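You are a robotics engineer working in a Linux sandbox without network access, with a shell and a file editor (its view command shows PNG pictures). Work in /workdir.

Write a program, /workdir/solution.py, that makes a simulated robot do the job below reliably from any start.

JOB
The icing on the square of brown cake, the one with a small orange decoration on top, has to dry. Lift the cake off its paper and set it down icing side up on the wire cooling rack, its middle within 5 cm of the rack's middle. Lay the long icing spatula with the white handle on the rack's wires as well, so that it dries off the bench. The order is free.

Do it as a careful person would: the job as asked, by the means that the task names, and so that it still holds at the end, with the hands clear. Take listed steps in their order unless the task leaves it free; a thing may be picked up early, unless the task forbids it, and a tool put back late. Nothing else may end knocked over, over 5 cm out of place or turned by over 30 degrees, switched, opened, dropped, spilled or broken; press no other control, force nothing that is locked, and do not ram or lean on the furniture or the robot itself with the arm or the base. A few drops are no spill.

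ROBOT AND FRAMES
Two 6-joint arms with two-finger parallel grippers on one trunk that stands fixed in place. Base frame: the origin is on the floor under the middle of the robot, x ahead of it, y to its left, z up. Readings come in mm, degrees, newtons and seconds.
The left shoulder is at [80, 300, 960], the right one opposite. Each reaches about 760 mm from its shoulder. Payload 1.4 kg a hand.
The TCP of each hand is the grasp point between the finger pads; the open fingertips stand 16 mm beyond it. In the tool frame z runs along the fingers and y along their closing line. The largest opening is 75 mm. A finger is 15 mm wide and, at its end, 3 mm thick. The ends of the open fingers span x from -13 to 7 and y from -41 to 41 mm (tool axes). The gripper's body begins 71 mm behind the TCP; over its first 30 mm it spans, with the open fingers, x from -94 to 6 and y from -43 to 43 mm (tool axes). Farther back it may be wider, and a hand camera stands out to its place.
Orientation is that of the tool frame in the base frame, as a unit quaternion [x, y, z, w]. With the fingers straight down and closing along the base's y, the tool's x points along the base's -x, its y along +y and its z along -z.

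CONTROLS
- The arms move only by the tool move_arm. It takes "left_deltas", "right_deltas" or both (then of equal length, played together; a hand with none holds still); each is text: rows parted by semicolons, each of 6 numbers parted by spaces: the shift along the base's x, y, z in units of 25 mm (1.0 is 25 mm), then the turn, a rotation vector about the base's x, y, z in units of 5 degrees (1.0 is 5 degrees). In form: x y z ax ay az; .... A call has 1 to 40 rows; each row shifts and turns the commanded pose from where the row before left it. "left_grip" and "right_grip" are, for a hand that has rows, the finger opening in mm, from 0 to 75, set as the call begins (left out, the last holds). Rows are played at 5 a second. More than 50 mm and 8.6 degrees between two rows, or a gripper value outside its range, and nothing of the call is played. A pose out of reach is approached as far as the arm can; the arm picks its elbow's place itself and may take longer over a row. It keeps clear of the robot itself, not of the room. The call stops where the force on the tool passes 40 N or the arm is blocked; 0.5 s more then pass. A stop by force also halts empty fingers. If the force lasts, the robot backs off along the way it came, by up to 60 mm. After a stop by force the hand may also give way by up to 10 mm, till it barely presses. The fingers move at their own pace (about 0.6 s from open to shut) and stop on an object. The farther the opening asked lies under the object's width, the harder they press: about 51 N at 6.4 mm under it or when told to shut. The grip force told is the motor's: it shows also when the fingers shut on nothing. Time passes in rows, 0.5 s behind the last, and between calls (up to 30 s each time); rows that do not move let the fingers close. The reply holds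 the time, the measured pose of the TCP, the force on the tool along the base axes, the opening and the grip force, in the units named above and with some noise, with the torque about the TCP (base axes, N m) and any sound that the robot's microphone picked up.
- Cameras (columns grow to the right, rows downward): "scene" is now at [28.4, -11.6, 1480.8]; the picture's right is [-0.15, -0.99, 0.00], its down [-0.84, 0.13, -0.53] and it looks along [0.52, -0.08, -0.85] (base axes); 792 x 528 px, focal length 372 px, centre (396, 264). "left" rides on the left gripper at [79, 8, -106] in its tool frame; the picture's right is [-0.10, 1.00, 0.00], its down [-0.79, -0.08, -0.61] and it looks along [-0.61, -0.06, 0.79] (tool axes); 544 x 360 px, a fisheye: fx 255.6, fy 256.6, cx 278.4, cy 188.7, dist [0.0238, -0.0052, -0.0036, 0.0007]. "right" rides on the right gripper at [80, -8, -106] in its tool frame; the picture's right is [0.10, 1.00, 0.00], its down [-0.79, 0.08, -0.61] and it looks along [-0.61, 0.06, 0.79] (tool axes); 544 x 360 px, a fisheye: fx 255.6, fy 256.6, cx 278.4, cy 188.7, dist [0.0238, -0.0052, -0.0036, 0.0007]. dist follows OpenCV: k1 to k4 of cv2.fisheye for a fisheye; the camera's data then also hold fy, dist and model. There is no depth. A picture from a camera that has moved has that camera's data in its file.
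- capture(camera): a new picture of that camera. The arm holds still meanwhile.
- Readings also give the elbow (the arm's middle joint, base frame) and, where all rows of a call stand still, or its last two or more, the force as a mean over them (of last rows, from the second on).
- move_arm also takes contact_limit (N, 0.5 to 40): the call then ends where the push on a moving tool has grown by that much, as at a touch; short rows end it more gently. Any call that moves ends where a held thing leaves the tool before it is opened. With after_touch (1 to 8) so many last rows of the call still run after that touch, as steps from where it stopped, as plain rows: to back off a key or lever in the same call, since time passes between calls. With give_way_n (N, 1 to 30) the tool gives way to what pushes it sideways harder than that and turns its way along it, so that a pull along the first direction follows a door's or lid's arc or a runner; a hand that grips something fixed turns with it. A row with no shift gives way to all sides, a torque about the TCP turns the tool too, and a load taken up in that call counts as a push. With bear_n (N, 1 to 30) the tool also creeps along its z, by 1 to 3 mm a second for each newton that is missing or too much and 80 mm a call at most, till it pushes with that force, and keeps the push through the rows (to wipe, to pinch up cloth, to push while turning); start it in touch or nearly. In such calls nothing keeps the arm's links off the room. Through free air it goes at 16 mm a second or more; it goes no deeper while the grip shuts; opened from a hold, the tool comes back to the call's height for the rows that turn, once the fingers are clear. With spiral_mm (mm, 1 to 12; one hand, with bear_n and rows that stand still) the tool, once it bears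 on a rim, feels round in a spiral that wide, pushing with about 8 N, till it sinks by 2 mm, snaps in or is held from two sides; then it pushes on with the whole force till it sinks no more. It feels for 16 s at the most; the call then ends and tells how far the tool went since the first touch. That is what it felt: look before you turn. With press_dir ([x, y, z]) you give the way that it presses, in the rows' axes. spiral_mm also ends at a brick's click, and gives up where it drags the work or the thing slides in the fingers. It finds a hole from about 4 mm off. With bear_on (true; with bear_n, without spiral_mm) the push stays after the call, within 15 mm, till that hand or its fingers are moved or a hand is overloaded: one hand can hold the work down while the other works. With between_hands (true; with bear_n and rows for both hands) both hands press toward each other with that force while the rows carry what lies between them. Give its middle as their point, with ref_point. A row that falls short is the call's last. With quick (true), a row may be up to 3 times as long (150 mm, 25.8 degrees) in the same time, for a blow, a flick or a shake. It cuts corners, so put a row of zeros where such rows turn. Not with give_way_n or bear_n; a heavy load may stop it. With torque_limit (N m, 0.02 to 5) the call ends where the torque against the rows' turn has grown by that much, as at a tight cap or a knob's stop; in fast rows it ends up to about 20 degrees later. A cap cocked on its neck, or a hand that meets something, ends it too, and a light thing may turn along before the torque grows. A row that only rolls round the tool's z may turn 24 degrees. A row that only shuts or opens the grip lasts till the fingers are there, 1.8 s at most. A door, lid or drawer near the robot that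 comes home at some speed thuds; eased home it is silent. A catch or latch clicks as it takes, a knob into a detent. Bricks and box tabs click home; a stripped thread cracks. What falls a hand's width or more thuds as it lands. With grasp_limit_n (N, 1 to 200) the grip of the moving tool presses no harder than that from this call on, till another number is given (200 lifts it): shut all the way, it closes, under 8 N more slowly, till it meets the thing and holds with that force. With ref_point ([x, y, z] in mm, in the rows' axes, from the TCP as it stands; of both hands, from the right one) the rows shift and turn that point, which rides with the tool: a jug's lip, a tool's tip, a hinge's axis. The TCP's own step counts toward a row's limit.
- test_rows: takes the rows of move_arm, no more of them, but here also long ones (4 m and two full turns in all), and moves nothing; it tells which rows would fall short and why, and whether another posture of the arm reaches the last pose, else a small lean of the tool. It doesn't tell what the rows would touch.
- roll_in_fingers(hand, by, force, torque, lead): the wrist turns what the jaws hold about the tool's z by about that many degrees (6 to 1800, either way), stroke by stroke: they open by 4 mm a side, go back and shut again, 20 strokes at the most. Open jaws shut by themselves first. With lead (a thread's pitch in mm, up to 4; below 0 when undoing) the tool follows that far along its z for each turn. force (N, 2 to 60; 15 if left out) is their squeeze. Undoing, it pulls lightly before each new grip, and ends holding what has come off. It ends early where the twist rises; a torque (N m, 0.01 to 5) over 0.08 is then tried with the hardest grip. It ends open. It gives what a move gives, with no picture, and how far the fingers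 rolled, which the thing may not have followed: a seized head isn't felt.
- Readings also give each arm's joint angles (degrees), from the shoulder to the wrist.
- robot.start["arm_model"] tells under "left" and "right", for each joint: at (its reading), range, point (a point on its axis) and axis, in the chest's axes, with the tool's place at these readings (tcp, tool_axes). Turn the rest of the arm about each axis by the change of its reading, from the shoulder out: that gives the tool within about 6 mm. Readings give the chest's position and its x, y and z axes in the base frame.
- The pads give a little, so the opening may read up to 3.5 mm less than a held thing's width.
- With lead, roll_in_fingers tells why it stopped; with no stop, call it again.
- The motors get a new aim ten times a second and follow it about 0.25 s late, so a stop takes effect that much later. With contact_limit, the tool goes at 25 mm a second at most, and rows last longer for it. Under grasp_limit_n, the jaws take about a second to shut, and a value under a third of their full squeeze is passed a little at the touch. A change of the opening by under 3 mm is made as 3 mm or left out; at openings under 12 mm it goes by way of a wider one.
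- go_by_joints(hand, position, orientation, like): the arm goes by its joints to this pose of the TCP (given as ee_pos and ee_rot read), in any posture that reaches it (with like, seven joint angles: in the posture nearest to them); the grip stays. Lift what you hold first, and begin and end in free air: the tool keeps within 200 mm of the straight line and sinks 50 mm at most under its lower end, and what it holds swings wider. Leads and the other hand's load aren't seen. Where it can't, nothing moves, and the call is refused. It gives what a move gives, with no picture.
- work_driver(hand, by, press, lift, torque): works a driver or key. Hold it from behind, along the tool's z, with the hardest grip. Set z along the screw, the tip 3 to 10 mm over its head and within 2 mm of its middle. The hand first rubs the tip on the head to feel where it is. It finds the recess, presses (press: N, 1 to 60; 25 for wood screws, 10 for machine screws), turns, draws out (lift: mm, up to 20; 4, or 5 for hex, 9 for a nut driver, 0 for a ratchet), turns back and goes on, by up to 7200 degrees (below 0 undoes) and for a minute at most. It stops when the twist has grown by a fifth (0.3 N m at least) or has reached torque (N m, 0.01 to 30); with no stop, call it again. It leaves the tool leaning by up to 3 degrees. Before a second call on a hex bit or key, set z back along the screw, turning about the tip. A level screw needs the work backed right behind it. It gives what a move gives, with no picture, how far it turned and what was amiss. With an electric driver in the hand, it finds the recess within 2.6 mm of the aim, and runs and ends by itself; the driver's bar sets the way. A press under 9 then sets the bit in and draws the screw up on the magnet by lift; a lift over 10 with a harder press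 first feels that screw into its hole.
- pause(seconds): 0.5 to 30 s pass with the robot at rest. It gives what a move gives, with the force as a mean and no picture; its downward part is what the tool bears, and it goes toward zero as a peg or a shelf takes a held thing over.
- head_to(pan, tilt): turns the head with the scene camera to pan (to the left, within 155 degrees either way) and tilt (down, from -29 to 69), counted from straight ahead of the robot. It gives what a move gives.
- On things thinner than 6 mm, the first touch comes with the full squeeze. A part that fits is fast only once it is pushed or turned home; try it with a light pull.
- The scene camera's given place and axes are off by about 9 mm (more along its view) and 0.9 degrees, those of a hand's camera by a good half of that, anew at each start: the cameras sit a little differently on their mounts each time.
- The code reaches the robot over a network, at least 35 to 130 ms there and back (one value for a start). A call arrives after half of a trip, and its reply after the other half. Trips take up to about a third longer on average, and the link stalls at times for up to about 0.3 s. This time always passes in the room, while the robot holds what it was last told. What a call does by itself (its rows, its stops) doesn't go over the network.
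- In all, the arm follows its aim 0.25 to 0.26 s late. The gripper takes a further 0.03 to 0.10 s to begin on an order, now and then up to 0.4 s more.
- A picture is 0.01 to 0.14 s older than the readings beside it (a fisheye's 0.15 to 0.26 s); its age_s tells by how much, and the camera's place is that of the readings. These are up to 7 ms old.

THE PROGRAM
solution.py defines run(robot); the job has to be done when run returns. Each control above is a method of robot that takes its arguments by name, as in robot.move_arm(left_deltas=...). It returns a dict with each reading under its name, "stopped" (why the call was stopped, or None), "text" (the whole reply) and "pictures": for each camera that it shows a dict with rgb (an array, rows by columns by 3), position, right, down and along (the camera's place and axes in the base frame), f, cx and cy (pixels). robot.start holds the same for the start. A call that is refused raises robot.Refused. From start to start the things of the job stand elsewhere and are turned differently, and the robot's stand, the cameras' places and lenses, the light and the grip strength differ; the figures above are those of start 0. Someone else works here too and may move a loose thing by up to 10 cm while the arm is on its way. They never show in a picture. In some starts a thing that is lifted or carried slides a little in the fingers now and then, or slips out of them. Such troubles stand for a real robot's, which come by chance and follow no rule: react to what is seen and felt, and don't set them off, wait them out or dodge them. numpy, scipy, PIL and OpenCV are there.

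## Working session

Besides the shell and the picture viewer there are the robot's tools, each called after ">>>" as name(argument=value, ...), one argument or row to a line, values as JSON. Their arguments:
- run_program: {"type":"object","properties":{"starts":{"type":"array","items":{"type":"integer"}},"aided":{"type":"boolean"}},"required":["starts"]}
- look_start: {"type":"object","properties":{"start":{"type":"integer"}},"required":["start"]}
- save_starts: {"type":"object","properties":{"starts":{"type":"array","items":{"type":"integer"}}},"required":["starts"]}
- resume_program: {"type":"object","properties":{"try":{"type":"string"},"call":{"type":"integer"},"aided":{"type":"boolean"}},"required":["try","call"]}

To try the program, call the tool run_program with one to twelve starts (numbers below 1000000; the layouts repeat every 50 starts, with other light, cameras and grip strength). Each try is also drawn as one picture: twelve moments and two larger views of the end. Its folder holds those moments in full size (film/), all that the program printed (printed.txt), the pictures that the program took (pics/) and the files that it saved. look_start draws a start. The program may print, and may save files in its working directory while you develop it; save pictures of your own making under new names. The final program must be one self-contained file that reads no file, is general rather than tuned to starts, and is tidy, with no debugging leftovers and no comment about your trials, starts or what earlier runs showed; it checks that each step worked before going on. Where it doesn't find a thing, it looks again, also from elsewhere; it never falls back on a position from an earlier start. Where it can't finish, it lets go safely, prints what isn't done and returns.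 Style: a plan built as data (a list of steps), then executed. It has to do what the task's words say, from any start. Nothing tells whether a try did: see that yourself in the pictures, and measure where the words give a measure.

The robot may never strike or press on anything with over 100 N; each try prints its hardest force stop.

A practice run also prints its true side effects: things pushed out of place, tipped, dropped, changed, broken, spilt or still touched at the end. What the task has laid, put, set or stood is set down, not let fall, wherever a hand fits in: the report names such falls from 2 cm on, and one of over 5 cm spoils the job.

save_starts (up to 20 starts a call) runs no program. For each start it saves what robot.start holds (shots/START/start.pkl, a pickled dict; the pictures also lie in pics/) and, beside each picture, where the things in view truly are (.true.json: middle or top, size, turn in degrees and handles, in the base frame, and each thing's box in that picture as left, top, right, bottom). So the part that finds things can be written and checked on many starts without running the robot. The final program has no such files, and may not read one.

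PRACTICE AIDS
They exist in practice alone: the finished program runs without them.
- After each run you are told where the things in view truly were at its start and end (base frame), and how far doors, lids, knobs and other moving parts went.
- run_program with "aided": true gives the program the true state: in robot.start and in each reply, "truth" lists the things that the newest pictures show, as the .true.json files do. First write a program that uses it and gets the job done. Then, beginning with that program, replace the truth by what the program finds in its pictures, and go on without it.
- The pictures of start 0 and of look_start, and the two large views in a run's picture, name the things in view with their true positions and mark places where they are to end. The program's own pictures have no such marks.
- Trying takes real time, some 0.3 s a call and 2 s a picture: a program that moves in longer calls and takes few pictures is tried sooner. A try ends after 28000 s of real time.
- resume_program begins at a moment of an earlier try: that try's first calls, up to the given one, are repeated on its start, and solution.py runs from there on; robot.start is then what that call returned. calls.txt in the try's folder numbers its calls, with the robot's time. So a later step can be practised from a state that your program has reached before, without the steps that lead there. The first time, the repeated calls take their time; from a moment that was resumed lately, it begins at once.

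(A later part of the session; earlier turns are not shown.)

View /workdir/dev/m0.png

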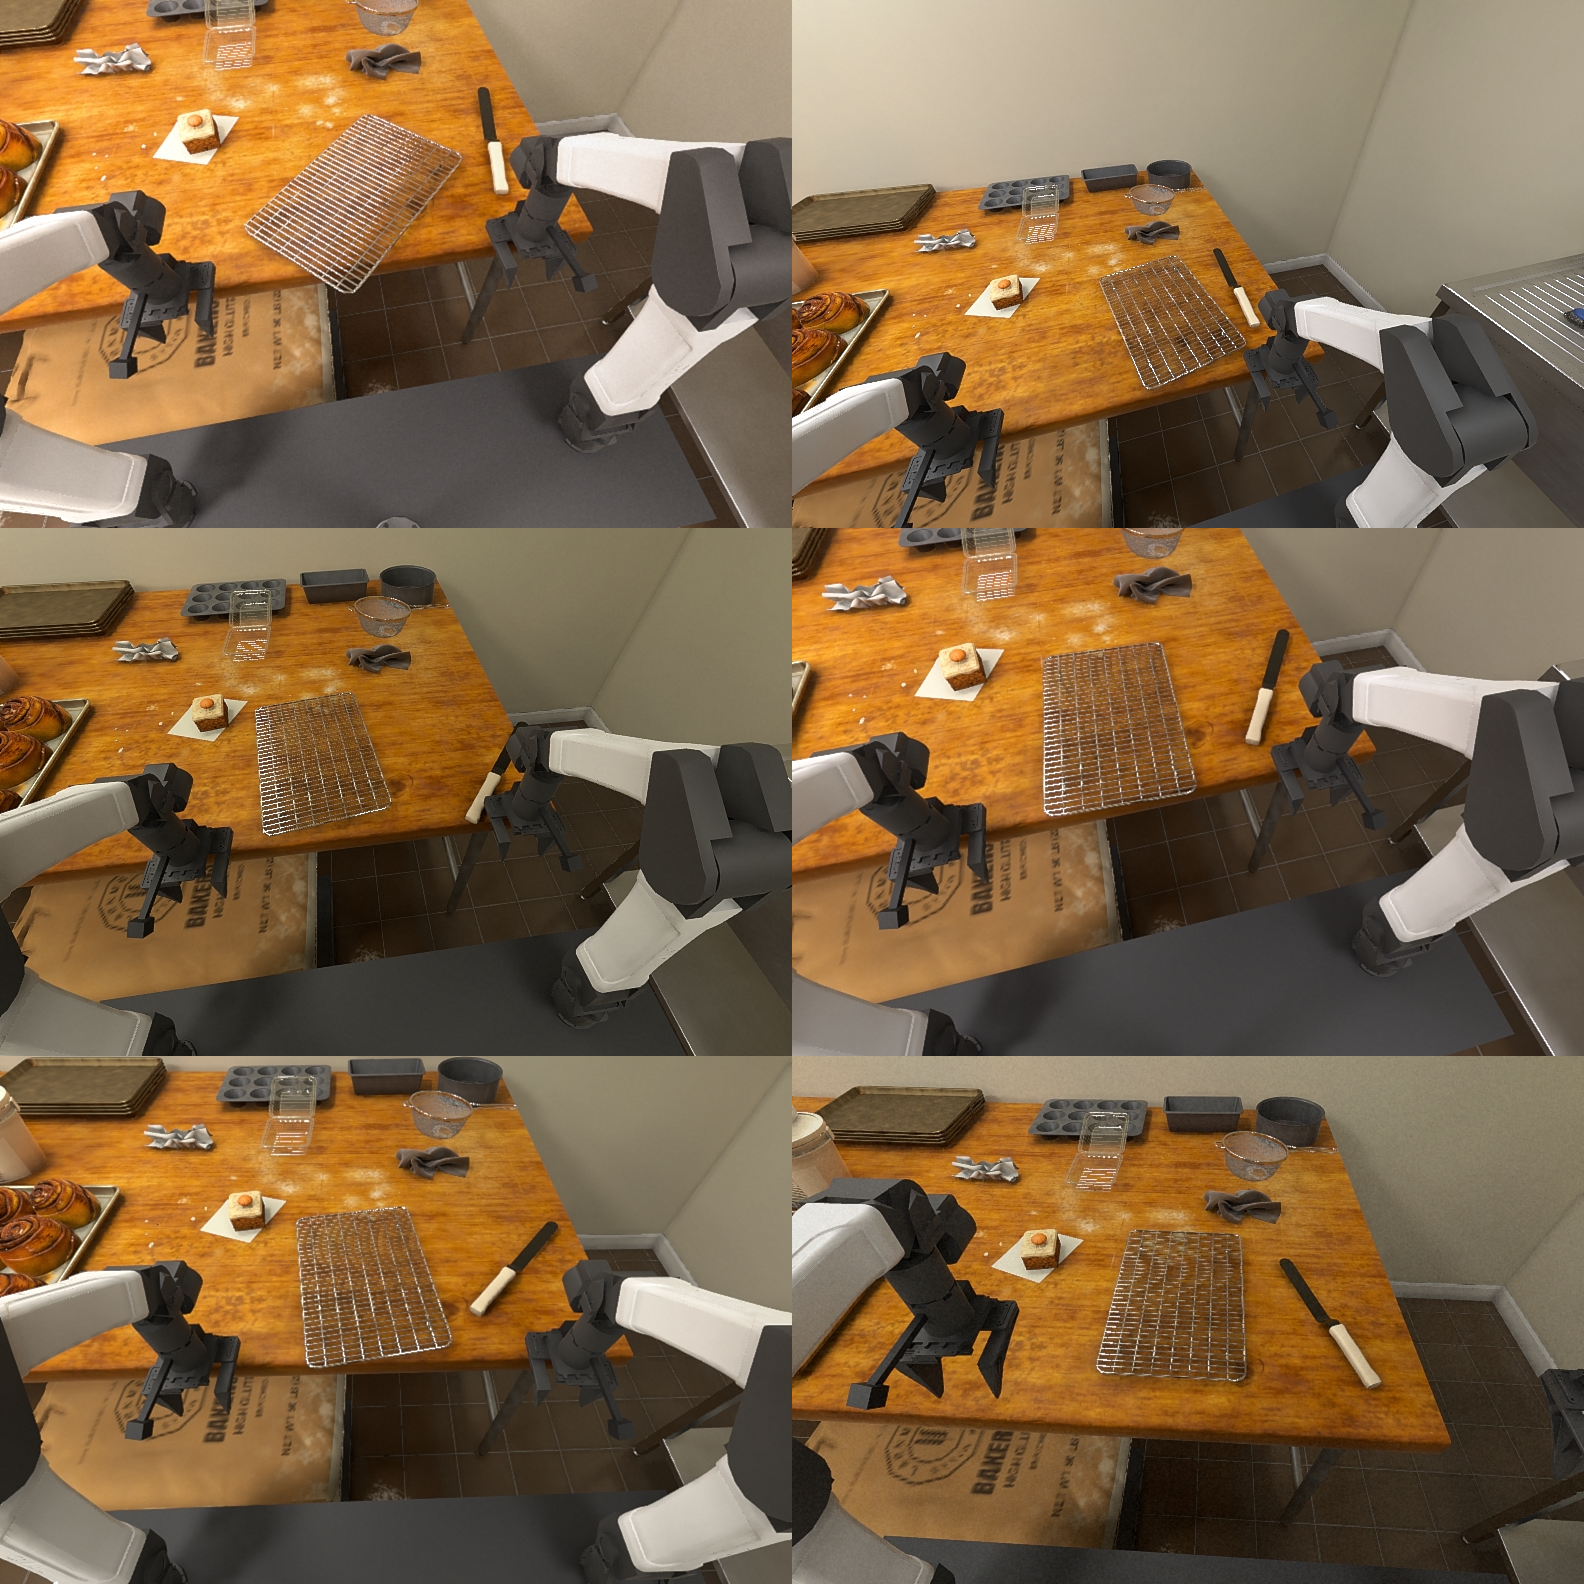

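View /workdir/dev/m1.png

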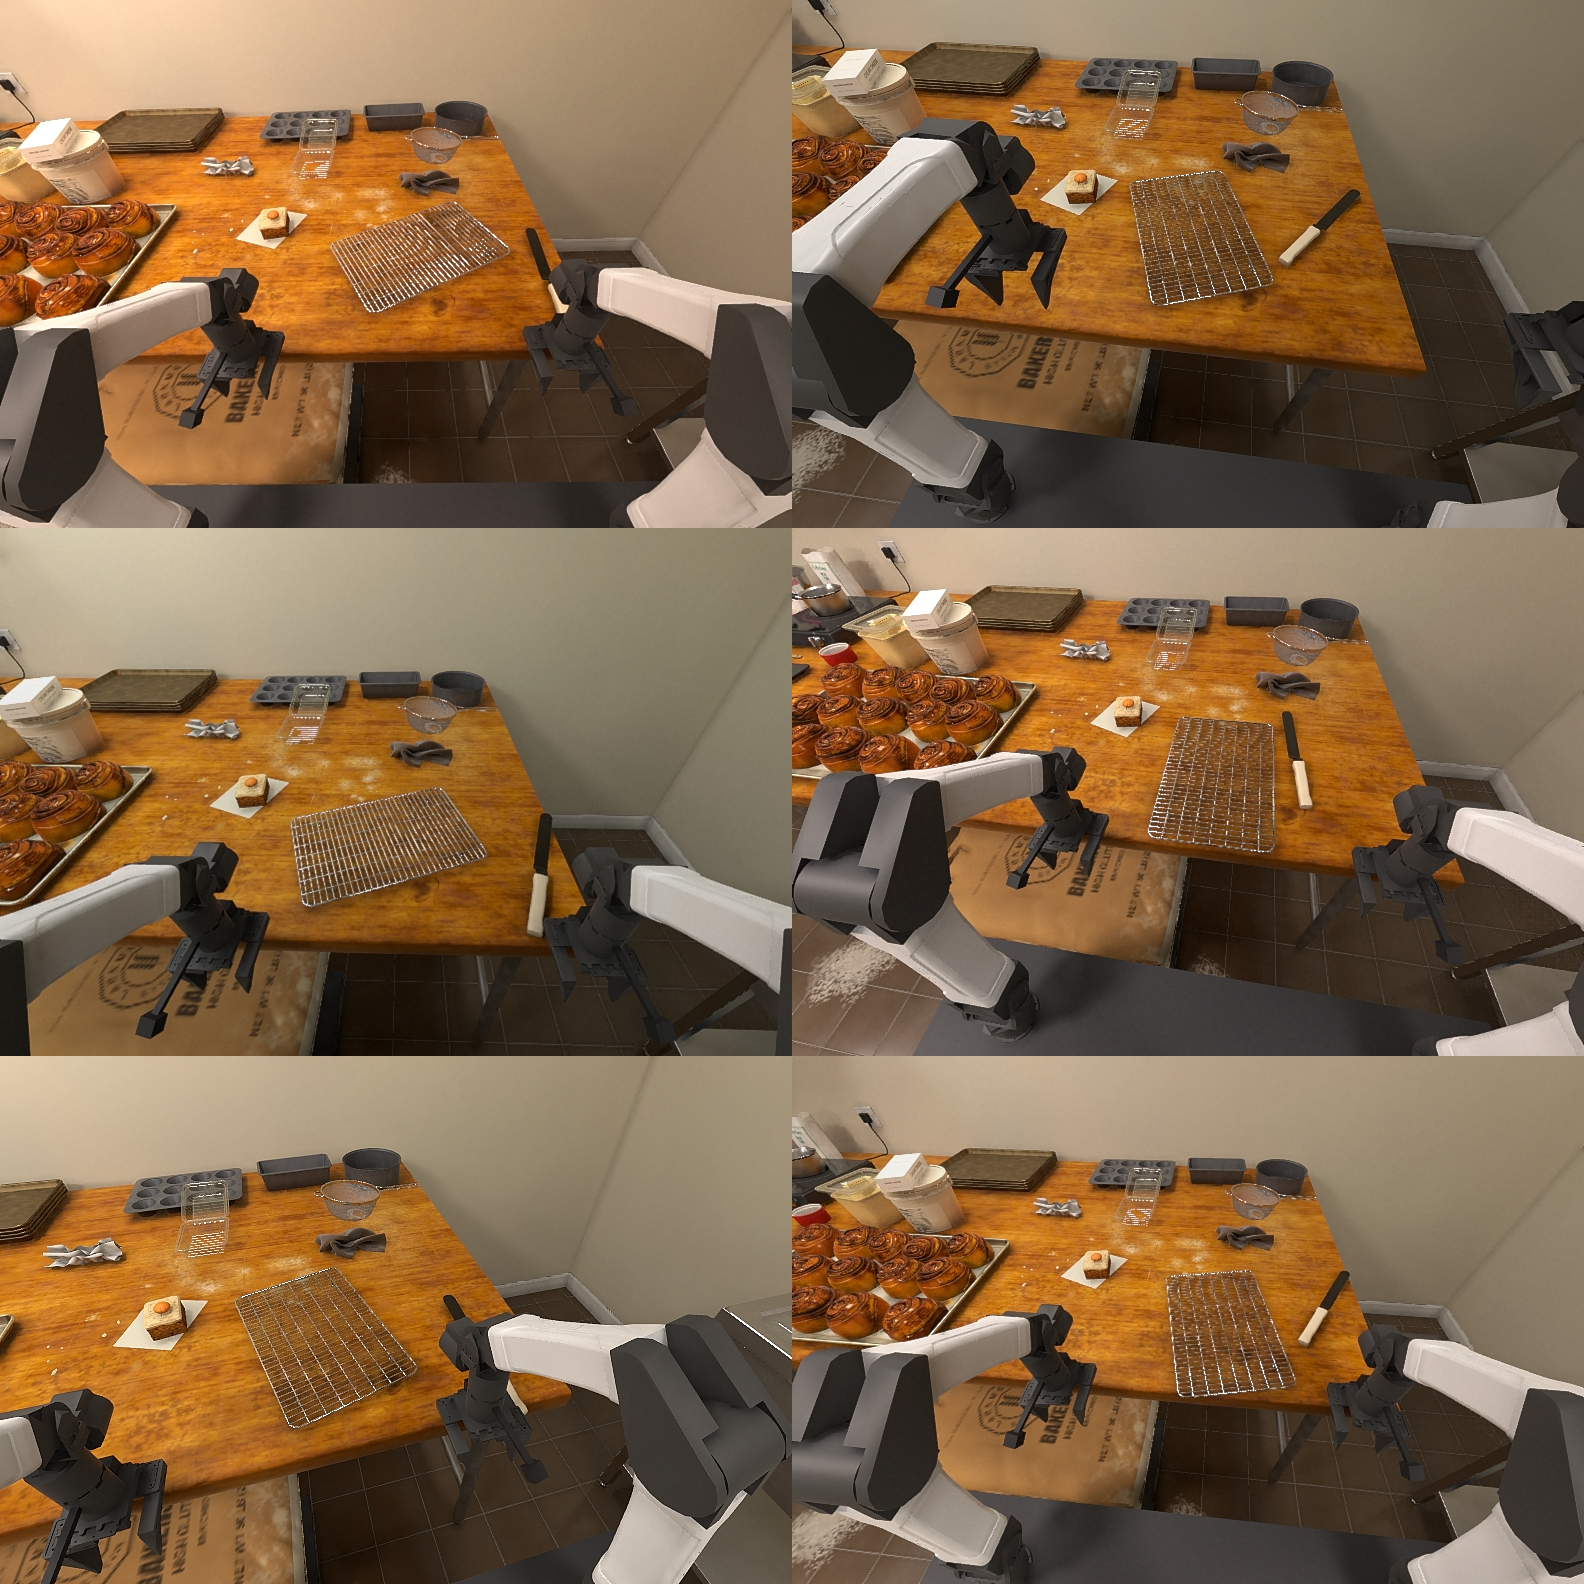

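View /workdir/dev/m4.png

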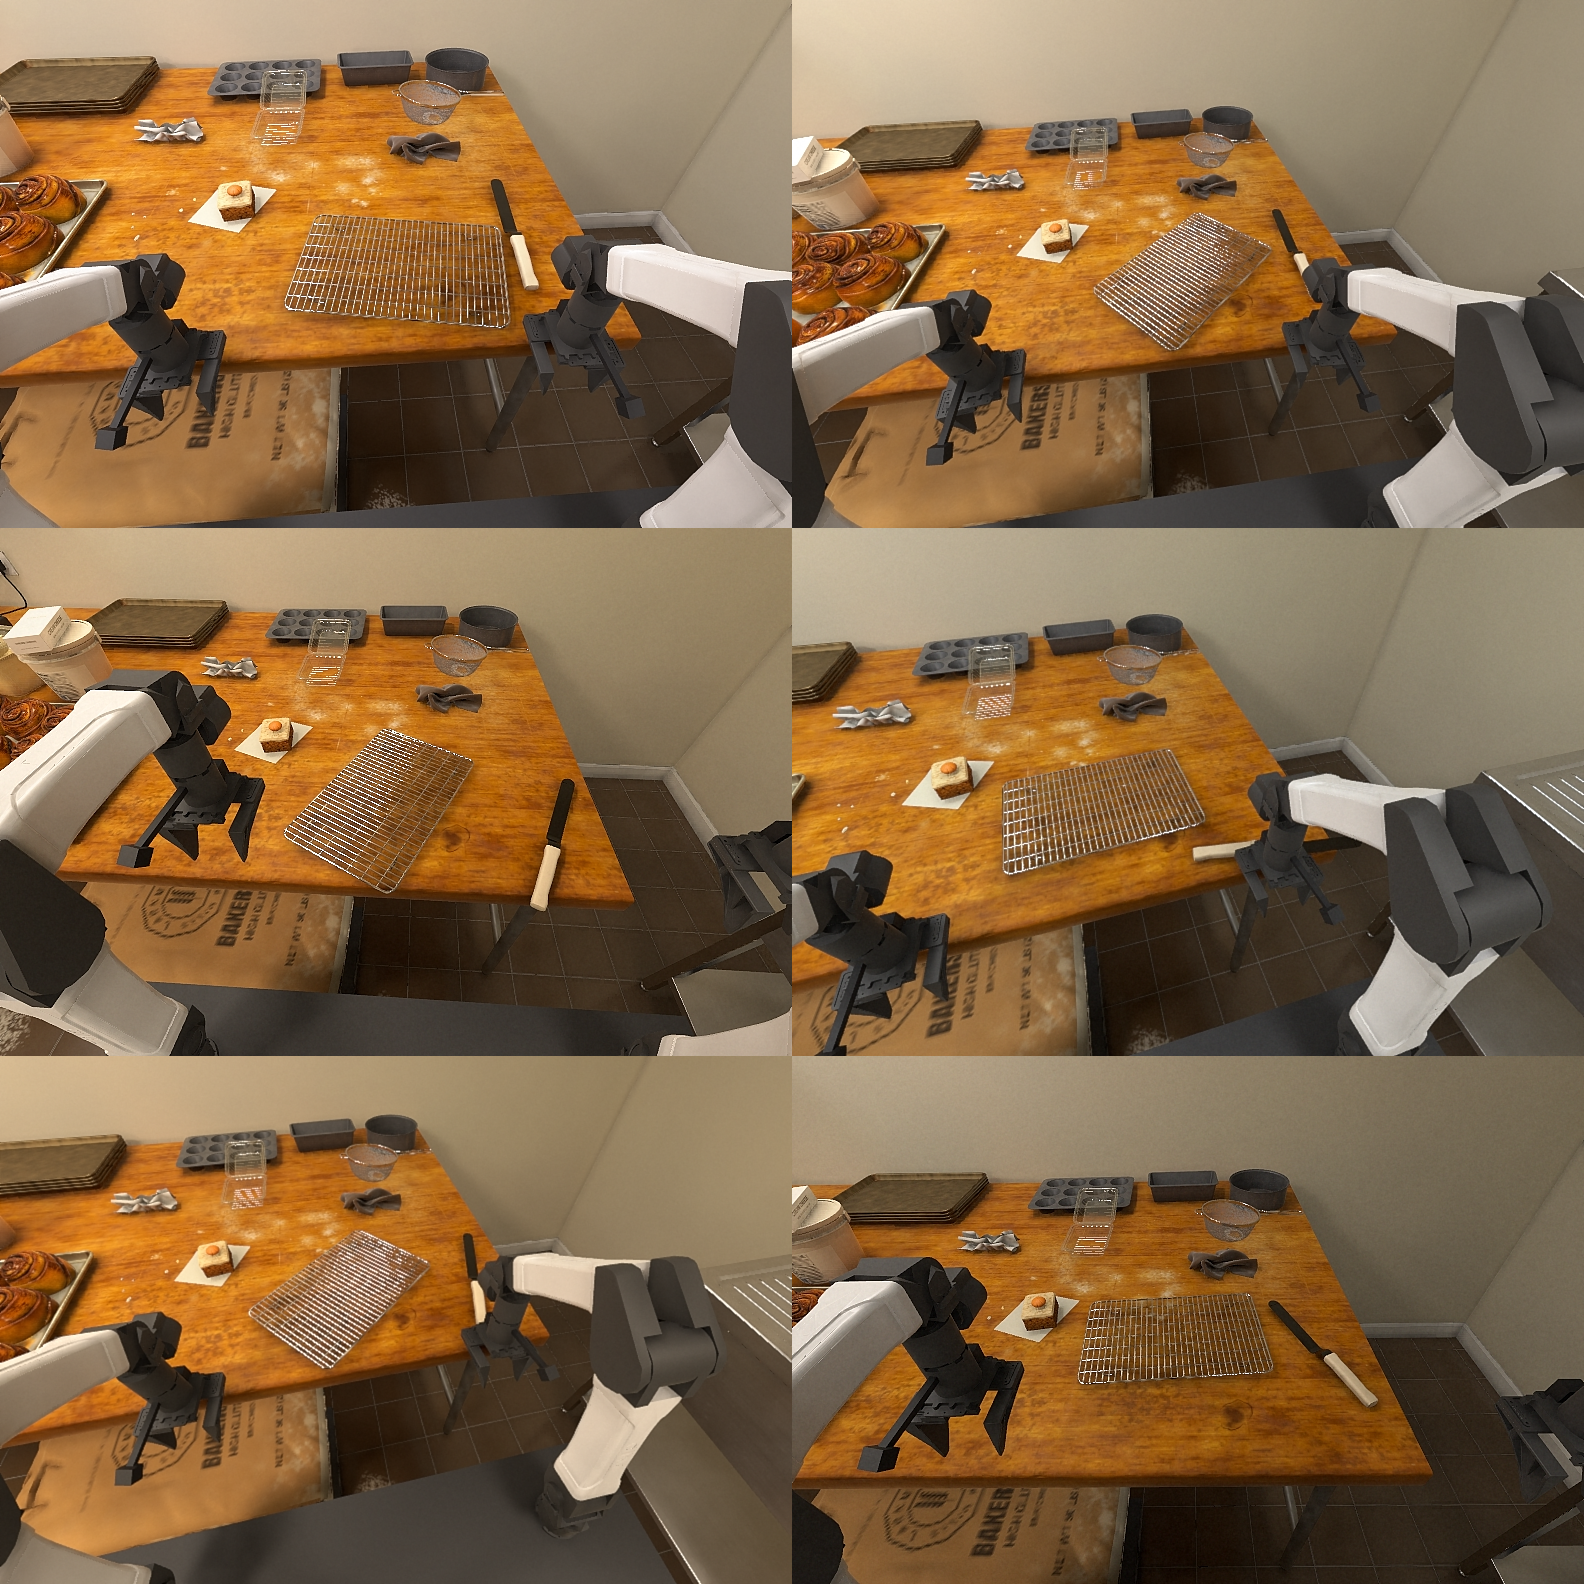

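```bash
cd /workdir; cat > dev/kin.py <<'E'
import numpy as np, pickle
from scipy.spatial.transform import Rotation as Rot
class Kin:
    def __init__(s, m, chest=(0,0,960)):
        s.at=np.array(m['at']); s.rng=np.array(m['range']); s.pt=np.array(m['point'])+chest; s.ax=np.array(m['axis'])
        s.tcp=np.array(m['tcp'])+chest; s.R=np.array(m['tool_axes']).T
        s.idx=[i for i in range(7) if np.linalg.norm(s.ax[i])>0.5]
    def fk(s,q):
        R=np.eye(3); t=np.zeros(3); P=[];A=[]
        for i in s.idx:
            a=s.ax[i]/np.linalg.norm(s.ax[i])
            P.append(R@s.pt[i]+t); A.append(R@a)
            r=Rot.from_rotvec(a*np.radians(q[i]-s.at[i])).as_matrix()
            t=t+R@(s.pt[i]-r@s.pt[i]); R=R@r
        return R@s.tcp+t, R@s.R, np.array(P), np.array(A)
    def ik(s,p,Rt,q0=None):
        q=(s.at if q0 is None else np.array(q0,float)).copy()
        for it in range(100):
            x,R,P,A=s.fk(q)
            e=np.r_[p-x, 300*Rot.from_matrix(Rt@R.T).as_rotvec()]
            if np.linalg.norm(e)<0.2: break
            J=np.vstack([np.cross(A,x-P).T,300*A.T])
            d=J.T@np.linalg.solve(J@J.T+100*np.eye(6),e)
            d=np.degrees(d); d*=min(1,15/np.abs(d).max())
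            q[s.idx]+=d; q=np.clip(q,s.rng[:,0],s.rng[:,1])
        return q,np.linalg.norm(e)
def ori(yaw,pitch):
    return Rot.from_euler('z',yaw,degrees=True).as_matrix()@Rot.from_euler('y',-pitch,degrees=True).as_matrix()@np.diag([-1.,1,-1])
if __name__=='__main__':
    for s in (5,7,17,26,32,8):
        d=pickle.load(open(f'shots/{s}/start.pkl','rb'))
        print(s,[d[k] for k in ('left_ee_pos','left_ee_rot','right_ee_pos','right_ee_rot','right_joint angles')])
    d=pickle.load(open('shots/0/start.pkl','rb'))
    k=Kin(d['arm_model']['left'])
    for p in ([773,303,925],[773,303,1000],[773,203,925],[773,403,925],[850,353,925],[663,-167,945],[666,-102,945],[545,-27,945]):
        for yaw in (11,-30):
          for pitch in (0,15,30,45,60,75):
            q,e=k.ik(np.array(p,float),ori(yaw,pitch))
            print(p,yaw,pitch,np.round(q),round(e,1))
E
python3 dev/kin.py
```

```text
5 [[306.4, 301.0, 1032.9], [0.0, 1.0, 0.0, 0.003], [237.6, -460.8, 1033.8], [0.003, 1.0, 0.002, 0.003], [-36.2, 1.4, 0.0, 90.8, 87.7, 89.6, -36.0]]
7 [[306.8, 297.1, 1033.0], [0.005, 1.0, -0.005, 0.003], [237.5, -460.8, 1033.8], [0.004, 1.0, 0.002, 0.003], [-36.2, 1.4, 0.0, 90.8, 87.7, 89.7, -35.8]]
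17 [[288.8, 376.4, 888.4], [-0.001, 1.0, 0.001, -0.007], [236.9, -462.6, 1034.0], [0.003, 1.0, -0.002, 0.0], [-36.2, 1.4, 0.0, 90.8, 87.6, 90.3, -35.9]]
26 [[306.5, 298.2, 1033.1], [0.005, 1.0, -0.003, 0.003], [236.9, -462.6, 1034.3], [0.003, 1.0, -0.003, 0.0], [-36.2, 1.4, 0.0, 90.8, 87.6, 90.4, -35.9]]
32 [[306.0, 302.4, 1032.3], [0.0, 1.0, 0.004, 0.001], [238.2, -460.9, 1033.6], [0.002, 1.0, 0.002, 0.003], [-36.2, 1.5, 0.0, 90.8, 87.6, 89.6, -35.9]]
8 [[302.8, 298.1, 891.0], [0.005, 1.0, -0.003, -0.006], [306.7, -300.3, 884.5], [-0.001, 1.0, 0.003, 0.003], [-0.2, 7.9, 0.0, 118.3, 53.5, 89.7, -0.3]]
[773, 303, 925] 11 0 [-1. 65.  0. 28. 66. 90. 11.] 196.9
[773, 303, 925] 11 15 [-0. 65.  0. 28. 56. 93. 10.] 147.9
[773, 303, 925] 11 30 [ 0. 67.  0. 25. 52. 96. 10.] 105.5
[773, 303, 925] 11 45 [ 1. 70.  0. 22. 41. 98.  8.] 56.3
[773, 303, 925] 11 60 [  2.  73.   0.  21.  26. 101.   7.] 8.6
[773, 303, 925] 11 75 [  3.  61.   0.  56. -12. 103.   4.] 0.0
[773, 303, 925] -30 0 [  2.  65.   0.  28.  66.  90. -30.] 192.9
[773, 303, 925] -30 15 [ -0.  65.   0.  28.  57.  83. -29.] 149.6
[773, 303, 925] -30 30 [ -2.  67.   0.  26.  54.  75. -27.] 112.1
[773, 303, 925] -30 45 [ -4.  69.   0.  23.  44.  67. -24.] 69.4
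[773, 303, 925] -30 60 [ -6.  73.   0.  20.  30.  60. -19.] 27.2
[773, 303, 925] -30 75 [ -8.  70.   0.  38.   1.  54. -11.] 0.0
[773, 303, 1000] 11 0 [-1. 59.  0. 28. 70. 90. 11.] 217.7
[773, 303, 1000] 11 15 [-0. 59.  0. 28. 60. 93. 10.] 168.7
[773, 303, 1000] 11 30 [ 0. 60.  0. 26. 56. 96.  9.] 125.7
[773, 303, 1000] 11 45 [ 1. 63.  0. 22. 46. 98.  8.] 77.6
[773, 303, 1000] 11 60 [  2.  66.   0.  20.  33. 101.   6.] 28.4
[773, 303, 1000] 11 75 [  3.  58.   0.  45.   3. 103.   4.] 0.0
[773, 303, 1000] -30 0 [  2.  59.   0.  28.  70.  90. -31.] 213.5
[773, 303, 1000] -30 15 [ -0.  59.   0.  28.  61.  83. -29.] 170.4
[773, 303, 1000] -30 30 [ -2.  60.   0.  27.  57.  75. -27.] 131.5
[773, 303, 1000] -30 45 [ -4.  62.   0.  23.  49.  67. -24.] 90.1
[773, 303, 1000] -30 60 [ -6.  66.   0.  21.  36.  60. -19.] 45.8
[773, 303, 1000] -30 75 [ -8.  76.   0.   9.  23.  54. -11.] 4.2
[773, 203, 925] 11 0 [ 7. 66.  0. 28. 65. 90. 19.] 200.6
[773, 203, 925] 11 15 [ 8. 65.  0. 28. 56. 95. 18.] 153.3
[773, 203, 925] 11 30 [  9.  67.   0.  25.  52. 100.  17.] 112.6
[773, 203, 925] 11 45 [ 10.  70.   0.  23.  41. 105.  15.] 65.6
[773, 203, 925] 11 60 [ 11.  74.   0.  19.  28. 109.  11.] 20.3
[773, 203, 925] 11 75 [ 12.  65.   0.  47.  -6. 113.   6.] 0.1
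[773, 203, 925] -30 0 [  9.  66.   0.  28.  65.  90. -22.] 199.9
[773, 203, 925] -30 15 [  8.  65.   0.  28.  56.  84. -21.] 153.6
[773, 203, 925] -30 30 [  6.  67.   0.  25.  52.  79. -20.] 113.8
[773, 203, 925] -30 45 [  5.  70.   0.  23.  42.  73. -18.] 68.0
[773, 203, 925] -30 60 [  3.  74.   0.  20.  28.  67. -14.] 23.4
[773, 203, 925] -30 75 [ 2. 67.  0. 44. -4. 63. -8.] 0.2
[773, 403, 925] 11 0 [-8. 66.  0. 28. 65. 90.  3.] 203.0
[773, 403, 925] 11 15 [-8. 65.  0. 28. 55. 91.  3.] 153.2
[773, 403, 925] 11 30 [-8. 67.  0. 25. 51. 91.  2.] 110.4
[773, 403, 925] 11 45 [-8. 70.  0. 22. 40. 92.  2.] 60.6
[773, 403, 925] 11 60 [-8. 75.  0. 17. 27. 93.  2.] 13.5
[773, 403, 925] 11 75 [ -7.  62.   0.  54. -11.  93.   1.] 0.1
[773, 403, 925] -30 0 [ -6.  66.   0.  28.  66.  90. -38.] 195.7
[773, 403, 925] -30 15 [ -8.  65.   0.  28.  58.  81. -36.] 156.2
[773, 403, 925] -30 30 [-10.  67.   0.  26.  54.  71. -34.] 121.8
[773, 403, 925] -30 45 [-13.  69.   0.  24.  45.  62. -31.] 83.9
[773, 403, 925] -30 60 [-15.  73.   0.  22.  32.  53. -25.] 45.1
[773, 403, 925] -30 75 [-17.  87.   0.   2.  21.  46. -15.] 10.0
[850, 353, 925] 11 0 [-4. 67.  0. 28. 58. 90.  7.] 256.1
[850, 353, 925] 11 15 [-4. 67.  0. 28. 48. 92.  7.] 206.9
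[850, 353, 925] 11 30 [-3. 69.  0. 25. 45. 94.  6.] 167.4
[850, 353, 925] 11 45 [-3. 72.  0. 23. 35. 95.  5.] 121.3
[850, 353, 925] 11 60 [-3. 75.  0. 21. 21. 97.  4.] 76.4
[850, 353, 925] 11 75 [-2. 78.  0. 24.  2. 98.  2.] 39.1
[850, 353, 925] -30 0 [ -2.  67.   0.  28.  58.  90. -35.] 250.6
[850, 353, 925] -30 15 [ -4.  67.   0.  28.  50.  82. -32.] 209.2
[850, 353, 925] -30 30 [ -6.  69.   0.  26.  47.  74. -29.] 175.2
[850, 353, 925] -30 45 [ -7.  71.   0.  24.  39.  65. -26.] 137.6
[850, 353, 925] -30 60 [ -9.  75.   0.  22.  25.  58. -20.] 99.3
[850, 353, 925] -30 75 [-11.  80.   0.  21.   6.  52. -11.] 67.2
[663, -167, 945] 11 0 [35. 78.  0.  2. 85. 90. 48.] 240.7
[663, -167, 945] 11 15 [ 38.  78.   0.   2.  77. 101.  47.] 205.7
[663, -167, 945] 11 30 [ 40.  77.   0.   3.  69. 112.  44.] 172.7
[663, -167, 945] 11 45 [ 43.  78.   0.   5.  58. 124.  40.] 138.1
[663, -167, 945] 11 60 [ 45.  78.   0.  10.  39. 134.  32.] 101.9
[663, -167, 945] 11 75 [ 47.  79.   0.  17.  15. 143.  19.] 71.6
[663, -167, 945] -30 0 [37. 65.  0. 28. 60. 90.  8.] 238.0
[663, -167, 945] -30 15 [38. 78.  0.  2. 73. 92.  8.] 200.8
[663, -167, 945] -30 30 [38. 78.  0.  2. 61. 94.  7.] 148.7
[663, -167, 945] -30 45 [39. 78.  0.  4. 48. 96.  6.] 100.7
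[663, -167, 945] -30 60 [39. 80.  0.  6. 32. 98.  4.] 54.6
[663, -167, 945] -30 75 [40. 79.  0. 17.  9. 99.  2.] 16.6
[666, -102, 945] 11 0 [31. 64.  0. 28. 66. 90. 45.] 203.0
[666, -102, 945] 11 15 [ 33.  77.   0.   2.  79. 100.  43.] 177.0
[666, -102, 945] 11 30 [ 36.  77.   0.   2.  70. 111.  41.] 138.5
[666, -102, 945] 11 45 [ 39.  77.   0.   4.  59. 122.  37.] 102.6
[666, -102, 945] 11 60 [ 41.  78.   0.   8.  43. 132.  30.] 66.2
[666, -102, 945] 11 75 [ 43.  78.   0.  17.  17. 141.  18.] 32.8
[666, -102, 945] -30 0 [33. 64.  0. 28. 65. 90.  4.] 212.9
[666, -102, 945] -30 15 [34. 64.  0. 28. 55. 91.  3.] 163.1
[666, -102, 945] -30 30 [34. 77.  0.  2. 63. 92.  3.] 120.1
[666, -102, 945] -30 45 [34. 78.  0.  2. 51. 93.  3.] 69.4
[666, -102, 945] -30 60 [34. 79.  0.  4. 35. 94.  2.] 22.5
[666, -102, 945] -30 75 [34. 63.  0. 47. -5. 94.  1.] 0.0
[545, -27, 945] 11 0 [31. 74.  0.  2. 88. 90. 43.] 101.6
[545, -27, 945] 11 15 [ 34.  72.   0.   3.  88. 100.  44.] 64.5
[545, -27, 945] 11 30 [ 37.  71.   0.   5.  81. 112.  44.] 31.8
[545, -27, 945] 11 45 [ 41.  57.   0.  35.  57. 124.  42.] 0.1
[545, -27, 945] 11 60 [ 44.  44.   0.  67.  24. 135.  35.] 0.1
[545, -27, 945] 11 75 [ 46.  41.   0.  86. -10. 144.  22.] 0.0
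[545, -27, 945] -30 0 [34. 66.  0. 17. 81. 90.  4.] 111.7
[545, -27, 945] -30 15 [34. 73.  0.  2. 86. 91.  4.] 62.9
[545, -27, 945] -30 30 [34. 71.  0.  4. 75. 92.  4.] 11.2
[545, -27, 945] -30 45 [35. 41.  0. 65. 29. 93.  3.] 0.1
[545, -27, 945] -30 60 [35. 32.  0. 90. -2. 94.  3.] 0.0
[545, -27, 945] -30 75 [ 35.  30.   0. 107. -32.  95.   1.] 0.1
```

```bash
cd /workdir; cat > dev/base.py <<'E'
import numpy as np, pickle
from scipy.spatial.transform import Rotation as Rot
np.set_printoptions(precision=1, suppress=True, linewidth=200)
def ori(yaw,pitch,roll=0):
    return Rot.from_euler('z',yaw,degrees=True).as_matrix()@Rot.from_euler('y',-pitch,degrees=True).as_matrix()@np.diag([-1.,1,-1])@Rot.from_euler('z',roll,degrees=True).as_matrix()
class Arm:
    def __init__(s,robot,side):
        s.r=robot; s.side=side; s.last=robot.start
        s.p,s.R=s.pos.copy(),s.rot.copy()
    @property
    def pos(s): return np.array(s.last[s.side+'_ee_pos'])
    @property
    def rot(s): return Rot.from_quat(s.last[s.side+'_ee_rot']).as_matrix()
    def go(s,p,R=None,step=30,still=0,grip=None,tag='',**kw):
        p=np.array(p,float); R=s.R if R is None else R
        d=p-s.p; w=Rot.from_matrix(R@s.R.T).as_rotvec(degrees=True)
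        n=int(max(1,np.ceil(np.linalg.norm(d)/step),np.ceil(np.linalg.norm(w)/6)))
        rows=[np.r_[d/n/25,w/n/5]]*n+[np.zeros(6)]*still
        a={s.side+'_deltas':';'.join(' '.join('%.4f'%v for v in r) for r in rows)}
        if grip is not None: a[s.side+'_grip']=grip
        s.last=s.r.move_arm(**a,**kw); s.p,s.R=p,R
        s.show(tag)
        return s.last
    def show(s,tag=''):
        L=s.last;h=s.side
        print(tag,h,'t',L['time'],'cmd',s.p,'pos',s.pos,'drot',Rot.from_matrix(s.rot@s.R.T).as_rotvec(degrees=True),'F',L[h+'_force'],'T',L[h+'_wrist_torque'],'w',L[h+'_grip_width'],L[h+'_grasp_force'],'q',L[h+'_joint angles'],L['stopped'])
E
cat dev/base.py > solution.py; cat >> solution.py <<'E'
def run(robot):
    L=Arm(robot,'left'); Rr=Arm(robot,'right')
    print(robot.start.get('truth'))
    r=L.go([307,300,1000]); print(r['text']); print(list(r.keys()), list(r['pictures']))
    L.go([480,300,1060],ori(0,40))
    L.go(L.p,still=2)
    L.go(L.p,still=2)
    L.go([620,290,1060],ori(10,45))
    L.go([680,290,1000],ori(10,55))
    L.go([680,290,970],ori(10,60))
    r=robot.capture(camera='left'); print(r['text'])
    r=robot.test_rows(left_deltas='1 0 0 0 0 0;'*6+'1 0 0 0 0 0'); print(r)
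    L.go([620,290,975],ori(10,70))
    for z in range(970,925,-4):
        L.go([620,290,z],still=2)
    L.go([620,290,1000])
E
```

```text
(no output)
```

>>> run_program(
  starts=[0],
  aided=true,
)

```text
start 0: the program ran to its end; ended at 26 s after 23 calls; force stops 0; side effects: none; picture: runs/003_start0/film.png
truly, at the start (base frame, mm): pumpkin cake middle [773.0, 303.0, 925.0]; cooling rack top [545.0, -27.0, 918.0], turned 136.0 degrees; icing spatula middle [658.0, -335.0, 915.0], turned -10.0 degrees; cooling rack middle [545.0, -27.0, 909.0], turned 136.0 degrees; flour sack middle [455.0, 490.0, 553.0], turned -90.0 degrees; cinnamon roll middle [502.0, 689.0, 929.0]
truly, at the end (base frame, mm): pumpkin cake middle [773.0, 303.0, 925.0]; cooling rack top [545.0, -27.0, 918.0], turned 136.0 degrees; icing spatula middle [658.0, -335.0, 915.0], turned -10.0 degrees; paper square middle [782.0, 321.0, 901.0], its own corners [[734.0, 408.0, 900.0], [690.0, 289.0, 900.0], [837.0, 228.0, 900.0], [840.0, 368.0, 905.0]], 100% lying open; icing crumb middle [686.0, 501.0, 901.0], turned -10.0 degrees; cooling rack middle [545.0, -27.0, 909.0], turned 136.0 degrees; cinnamon roll middle [665.0, 704.0, 931.0]
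 [-0.5  0.7 -0.2] F [8.5, 0.2, -0.1] T [-0.05, 0.17, -0.04] w 75.1 0.0 q [4.4, 23.3, 0.0, 105.0, -16.9, 103.2, 5.5] None
 left t 11.9 cmd [620. 290. 970.] pos [619.7 290.8 969.9] drot [-0.5  0.3 -0.3] F [3.3, -0.1, 0.0] T [-0.1, 0.05, -0.02] w 75.1 0.1 q [4.4, 23.4, 0.0, 105.4, -17.9, 103.2, 5.5] None
 left t 13.1 cmd [620. 290. 966.] pos [620.2 290.5 970.2] drot [-0.6 -0.  -0.2] F [2.4, 0.7, 1.7] T [-0.09, 0.1, -0.01] w 75.1 0.1 q [4.4, 23.4, 0.0, 105.6, -18.4, 103.2, 5.5] None
 left t 14.3 cmd [620. 290. 962.] pos [620.4 290.9 969.6] drot [-0.5 -0.5 -0.2] F [0.0, -0.3, 1.5] T [0.01, 0.07, -0.02] w 75.1 0.0 q [4.4, 23.5, 0.0, 106.2, -19.6, 103.2, 5.4] None
 left t 15.5 cmd [620. 290. 958.] pos [620.  290.5 964.2] drot [-0.5 -0.4 -0.2] F [-0.1, 0.9, 2.9] T [-0.06, 0.07, -0.03] w 75.1 0.2 q [4.4, 23.9, 0.0, 106.8, -20.4, 103.2, 5.4] None
 left t 16.7 cmd [620. 290. 954.] pos [620.7 290.5 960.3] drot [-0.6 -0.4 -0.3] F [-0.1, 0.8, 2.6] T [0.0, 0.06, -0.05] w 75.1 0.0 q [4.4, 24.4, 0.0, 107.1, -21.2, 103.2, 5.4] None
 left t 17.9 cmd [620. 290. 950.] pos [620.7 290.4 956.4] drot [-0.5 -0.4 -0.2] F [0.7, -0.7, 2.1] T [-0.05, 0.04, -0.01] w 75.1 0.0 q [4.4, 24.9, 0.0, 107.3, -22.0, 103.2, 5.4] None
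 left t 19.0 cmd [620. 290. 946.] pos [620.8 290.7 954.9] drot [-0.5 -0.7 -0.2] F [-0.2, 0.0, 2.4] T [-0.03, 0.07, -0.02] w 75.1 0.2 q [4.4, 25.0, 0.0, 107.8, -22.9, 103.2, 5.4] None
 left t 20.2 cmd [620. 290. 942.] pos [620.9 290.4 954.7] drot [-0.5 -0.8 -0.2] F [0.3, -1.0, 5.9] T [-0.19, 1.06, -0.06] w 75.1 0.1 q [4.5, 25.1, 0.0, 107.8, -23.1, 103.2, 5.4] None
 left t 21.4 cmd [620. 290. 938.] pos [620.9 290.4 954.7] drot [-0.3 -0.8 -0.2] F [-0.8, 0.3, 8.1] T [-0.3, 1.6, -0.04] w 75.1 0.0 q [4.5, 25.1, 0.0, 107.9, -23.2, 103.2, 5.3] None
 left t 22.6 cmd [620. 290. 934.] pos [621.  290.5 954.7] drot [-0.3 -1.  -0.3] F [-1.8, 0.2, 10.0] T [-0.35, 2.15, -0.02] w 75.1 0.0 q [4.5, 25.1, 0.0, 108.0, -23.4, 103.2, 5.1] None
 left t 23.8 cmd [620. 290. 930.] pos [620.9 290.4 955.2] drot [-0.1 -1.2 -0.3] F [-2.6, -0.4, 12.2] T [-0.36, 2.47, -0.04] w 75.1 0.1 q [4.5, 25.0, 0.0, 108.2, -23.9, 103.2, 4.9] None
 left t 25.0 cmd [620. 290. 926.] pos [621.  290.6 955.2] drot [-0.  -1.2 -0.4] F [-4.1, -0.6, 13.6] T [-0.41, 2.73, -0.08] w 75.1 0.0 q [4.5, 25.0, 0.0, 108.3, -24.0, 103.2, 4.8] None
 left t 26.2 cmd [ 620.  290. 1000.] pos [619.9 289.5 992.5] drot [ 0.   0.6 -0.5] F [0.0, 0.1, -4.5] T [0.02, -0.08, -0.03] w 75.1 0.0 q [4.6, 21.6, 0.0, 102.3, -12.7, 103.3, 4.8] None
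```

```bash
cd /workdir; ls runs/003_start0 runs/003_start0/pics runs/003_start0/film; head -c 6000 runs/003_start0/printed.txt | tail -c 4800; cat runs/003_start0/calls.txt | cut -c1-120 | head -12
```

```text
runs/003_start0:
calls.txt
film
film.png
pics
printed.txt
solution.py

runs/003_start0/film:
00_0s.png
01_0s.png
02_6s.png
03_6s.png
04_12s.png
05_12s.png
06_18s.png
07_18s.png
08_24s.png
09_24s.png
10_26s.png
11_26s.png

runs/003_start0/pics:
000_left.json
000_left.png
000_right.json
000_right.png
000_scene.json
000_scene.png
009_left.json
009_left.png
torque: [0.01, -0.08, 0.04]
left_grip_width: 75.1
left_grasp_force: 0.1
left_joint angles: [0.1, 4.1, 0.0, 97.0, 79.3, 89.7, -0.3]
left_elbow: [99.0, 300.2, 1223.1]
right_ee_pos: [308.0, -302.8, 884.9]
right_ee_rot: [0.001, 1.0, -0.003, 0.005]
right_force: [-0.2, 0.6, -0.4]
right_wrist_torque: [0.0, -0.03, -0.04]
right_grip_width: 75.1
right_grasp_force: 0.0
right_joint angles: [-0.3, 7.8, 0.0, 118.2, 53.3, 90.4, -0.2]
right_elbow: [116.1, -299.9, 1222.0]
left joints allow a turn about the tool's z of: [120.0, -120.0]
chest position: [0.1, -0.1, 959.8]
chest axes: [[1.0, 0.0, 0.0], [0.0, 1.0, 0.0], [0.0, 0.0, 1.0]]
head pan, tilt: [-8.9, 58.2]
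['stopped', 'text', 'time', 'left_ee_pos', 'left_ee_rot', 'left_force', 'left_wrist_torque', 'left_grip_width', 'left_grasp_force', 'left_joint angles', 'left_elbow', 'right_ee_pos', 'right_ee_rot', 'right_force', 'right_wrist_torque', 'right_grip_width', 'right_grasp_force', 'right_joint angles', 'right_elbow', "left joints allow a turn about the tool's z of", 'chest position', 'chest axes', 'head pan, tilt', 'truth', 'pictures'] []
 left t 3.4 cmd [ 480.  300. 1060.] pos [ 475.   300.4 1059.3] drot [-0.   0.3 -0.3] F [-5.9, -0.2, -3.4] T [-0.06, 0.0, 0.02] w 75.1 0.1 q [-0.2, 6.2, 0.0, 86.2, 48.0, 89.6, -0.3] None
 left t 4.5 cmd [ 480.  300. 1060.] pos [ 475.   300.  1059.5] drot [-0.   0.3 -0.3] F [-3.3, -1.3, -1.9] T [-0.02, 0.01, 0.0] w 75.1 0.1 q [-0.1, 6.2, 0.0, 86.2, 48.0, 89.6, -0.3] None
 left t 5.7 cmd [ 480.  300. 1060.] pos [ 475.1  300.1 1059.5] drot [-0.   0.3 -0.3] F [-2.5, -0.9, -1.6] T [-0.02, 0.03, -0.02] w 75.1 0.1 q [-0.1, 6.2, 0.0, 86.2, 48.0, 89.6, -0.3] None
 left t 7.3 cmd [ 620.  290. 1060.] pos [ 617.4  291.5 1065.4] drot [-0.2 -0.7 -0.4] F [-12.7, 1.3, -8.0] T [-0.02, -0.1, -0.07] w 75.1 0.0 q [2.7, 39.4, 0.0, 40.6, 54.9, 98.5, 8.9] None
 left t 8.6 cmd [ 680.  290. 1000.] pos [ 678.4  291.  1010. ] drot [-0.8 -0.6  0. ] F [0.9, -1.3, 1.6] T [-0.08, 0.04, 0.01] w 75.1 0.0 q [3.0, 42.2, 0.0, 55.3, 27.7, 100.3, 8.2] None
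 left t 9.4 cmd [680. 290. 970.] pos [677.9 290.8 952.7] drot [-0.3  2.   0.1] F [8.8, 0.2, -0.8] T [-0.06, 0.13, 0.02] w 75.1 0.0 q [3.4, 40.7, 0.0, 72.7, 9.4, 101.5, 7.3] None
taken
{'stopped': None, 'text': 'left hand would fall short: row 3, 4, 5, 6, 7 (row 3: the arm is stretched; short by 5.0 mm and 0.0 degrees; no clear posture reaches the last pose from here)', 'left hand would fall short': 'row 3, 4, 5, 6, 7 (row 3: the arm is stretched; short by 5.0 mm and 0.0 degrees; no clear posture reaches the last pose from here)', 'truth': [{'name': 'pumpkin cake', 'centre': [773.0, 303.0, 925.0], 'corners': [[819.0, 277.0, 941.0], [806.0, 343.0, 941.0], [728.0, 328.0, 940.0], [740.0, 263.0, 940.0]], 'top_z': 963.0}, {'name': 'cooling rack', 'top': [545.0, -27.0, 918.0], 'size': [380.0, 240.0], 'yaw': 136.0}, {'name': 'icing spatula', 'centre': [658.0, -335.0, 915.0], 'size': [331.0, 29.0, 30.0], 'yaw': -10.0, 'tilt': 4, 'foot_top_z': [887.0, 943.0]}, {'name': 'paper square', 'centre': [782.0, 321.0, 901.0], 'corners': [[840.0, 368.0, 905.0], [734.0, 408.0, 900.0], [690.0, 289.0, 900.0], [837.0, 228.0, 900.0]], 'top_z': 908.0, 'own_corners': [[734.0, 408.0, 900.0], [690.0, 289.0, 900.0], [837.0, 228.0, 900.0], [840.0, 368.0, 905.0]], 'lies_open': 1.0}, {'name': 'icing crumb', 'centre': [686.0, 501.0, 901.0], 'size': [15.0, 5.0, 3.0], 'yaw': -10.0, 'tilt': 0, 'foot_top_z': [900.0, 903.0]}, {'name': 'cooling rack', 'centre': [545.0, -27.0, 909.0], 'size': [400.0, 260.0, 18.0], 'yaw': 136.0, 'tilt': 0, 'foot_top_z': [900.0, 918.0]}, {'name': 'cinnamon roll', 'centre': [665.0, 704.0, 931.0], 'corners': [[728.0, 714.0, 919.0], [631.0, 759.0, 933.0], [594.0, 703.0, 904.0], [690.0, 647.0, 908.0]], 'top_z': 976.0}, {'name': 'clear cake box', 'centre': [1100.0, 250.0, 918.0], 'size':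 [128.0, 152.0, 36.0], 'yaw': -90.0, 'tilt': 0, 'foot_top_z': [900.0, 936.0]}, {'name': 'cinnamon roll', 'centre': [793.0, 710.0, 933.0], 'corners': [[836.0, 750.0, 917.0], [750.0, 750.0, 916.0], [748.0, 664.0, 915.0], [841.0, 676.0, 916.0]], 'top_z': 979.0}], 'pictures': {}}
 left t 10.7 cmd [620. 290. 975.] pos [619.4 290.8 970.4] drot [-0.5  0.7 -0.2] F [8.5, 0.2, -0.1] T [-0.05, 0.17, -0.04] w 75.1 0.0 q [4.4, 23.3, 0.0, 105.0, -16.9, 103.2, 5.5] None
 left t 11.9 cmd [620. 290. 970.] pos [619.7 290.8 969.9] drot [-0.5  0.3 -0.3] F [3.3, -0.1, 0.0] T [-0.1, 0.05, -0.02] w 75.1 0.1 q [4.4, 23.4, 0.0, 105.4, -17.9, 103.2, 5.5] None
 left t 13.1 cmd [620. 290. 966.] pos [620.2 290.5 970.2] drot [-0.6 -0.  -0.2] F [2.4, 0.7, 1.7] T [-0.09, 0.1, -0.01] w 75.1 0.1 q [4.4, 23.4, 0.0, 105.6, -18.4, 103.2, 5.5] None
 left t 14.3 cmd [620. 290. 962.] pos [620.4 290.9 969.6] drot [-0.5 -0.5 -0.2] F [0.0, -0.3, 1.5] T [0.01, 0.07, -0.02] w 75.1 0.0 q [4.4, 23.5, 0.0, 1 1.4 s move_arm
2 3.4 s move_arm
3 4.5 s move_arm
4 5.7 s move_arm
5 7.3 s move_arm
6 8.6 s move_arm
7 9.4 s move_arm
8 9.5 s capture
9 9.6 s test_rows
10 10.7 s move_arm
11 11.9 s move_arm
12 13.1 s move_arm
```

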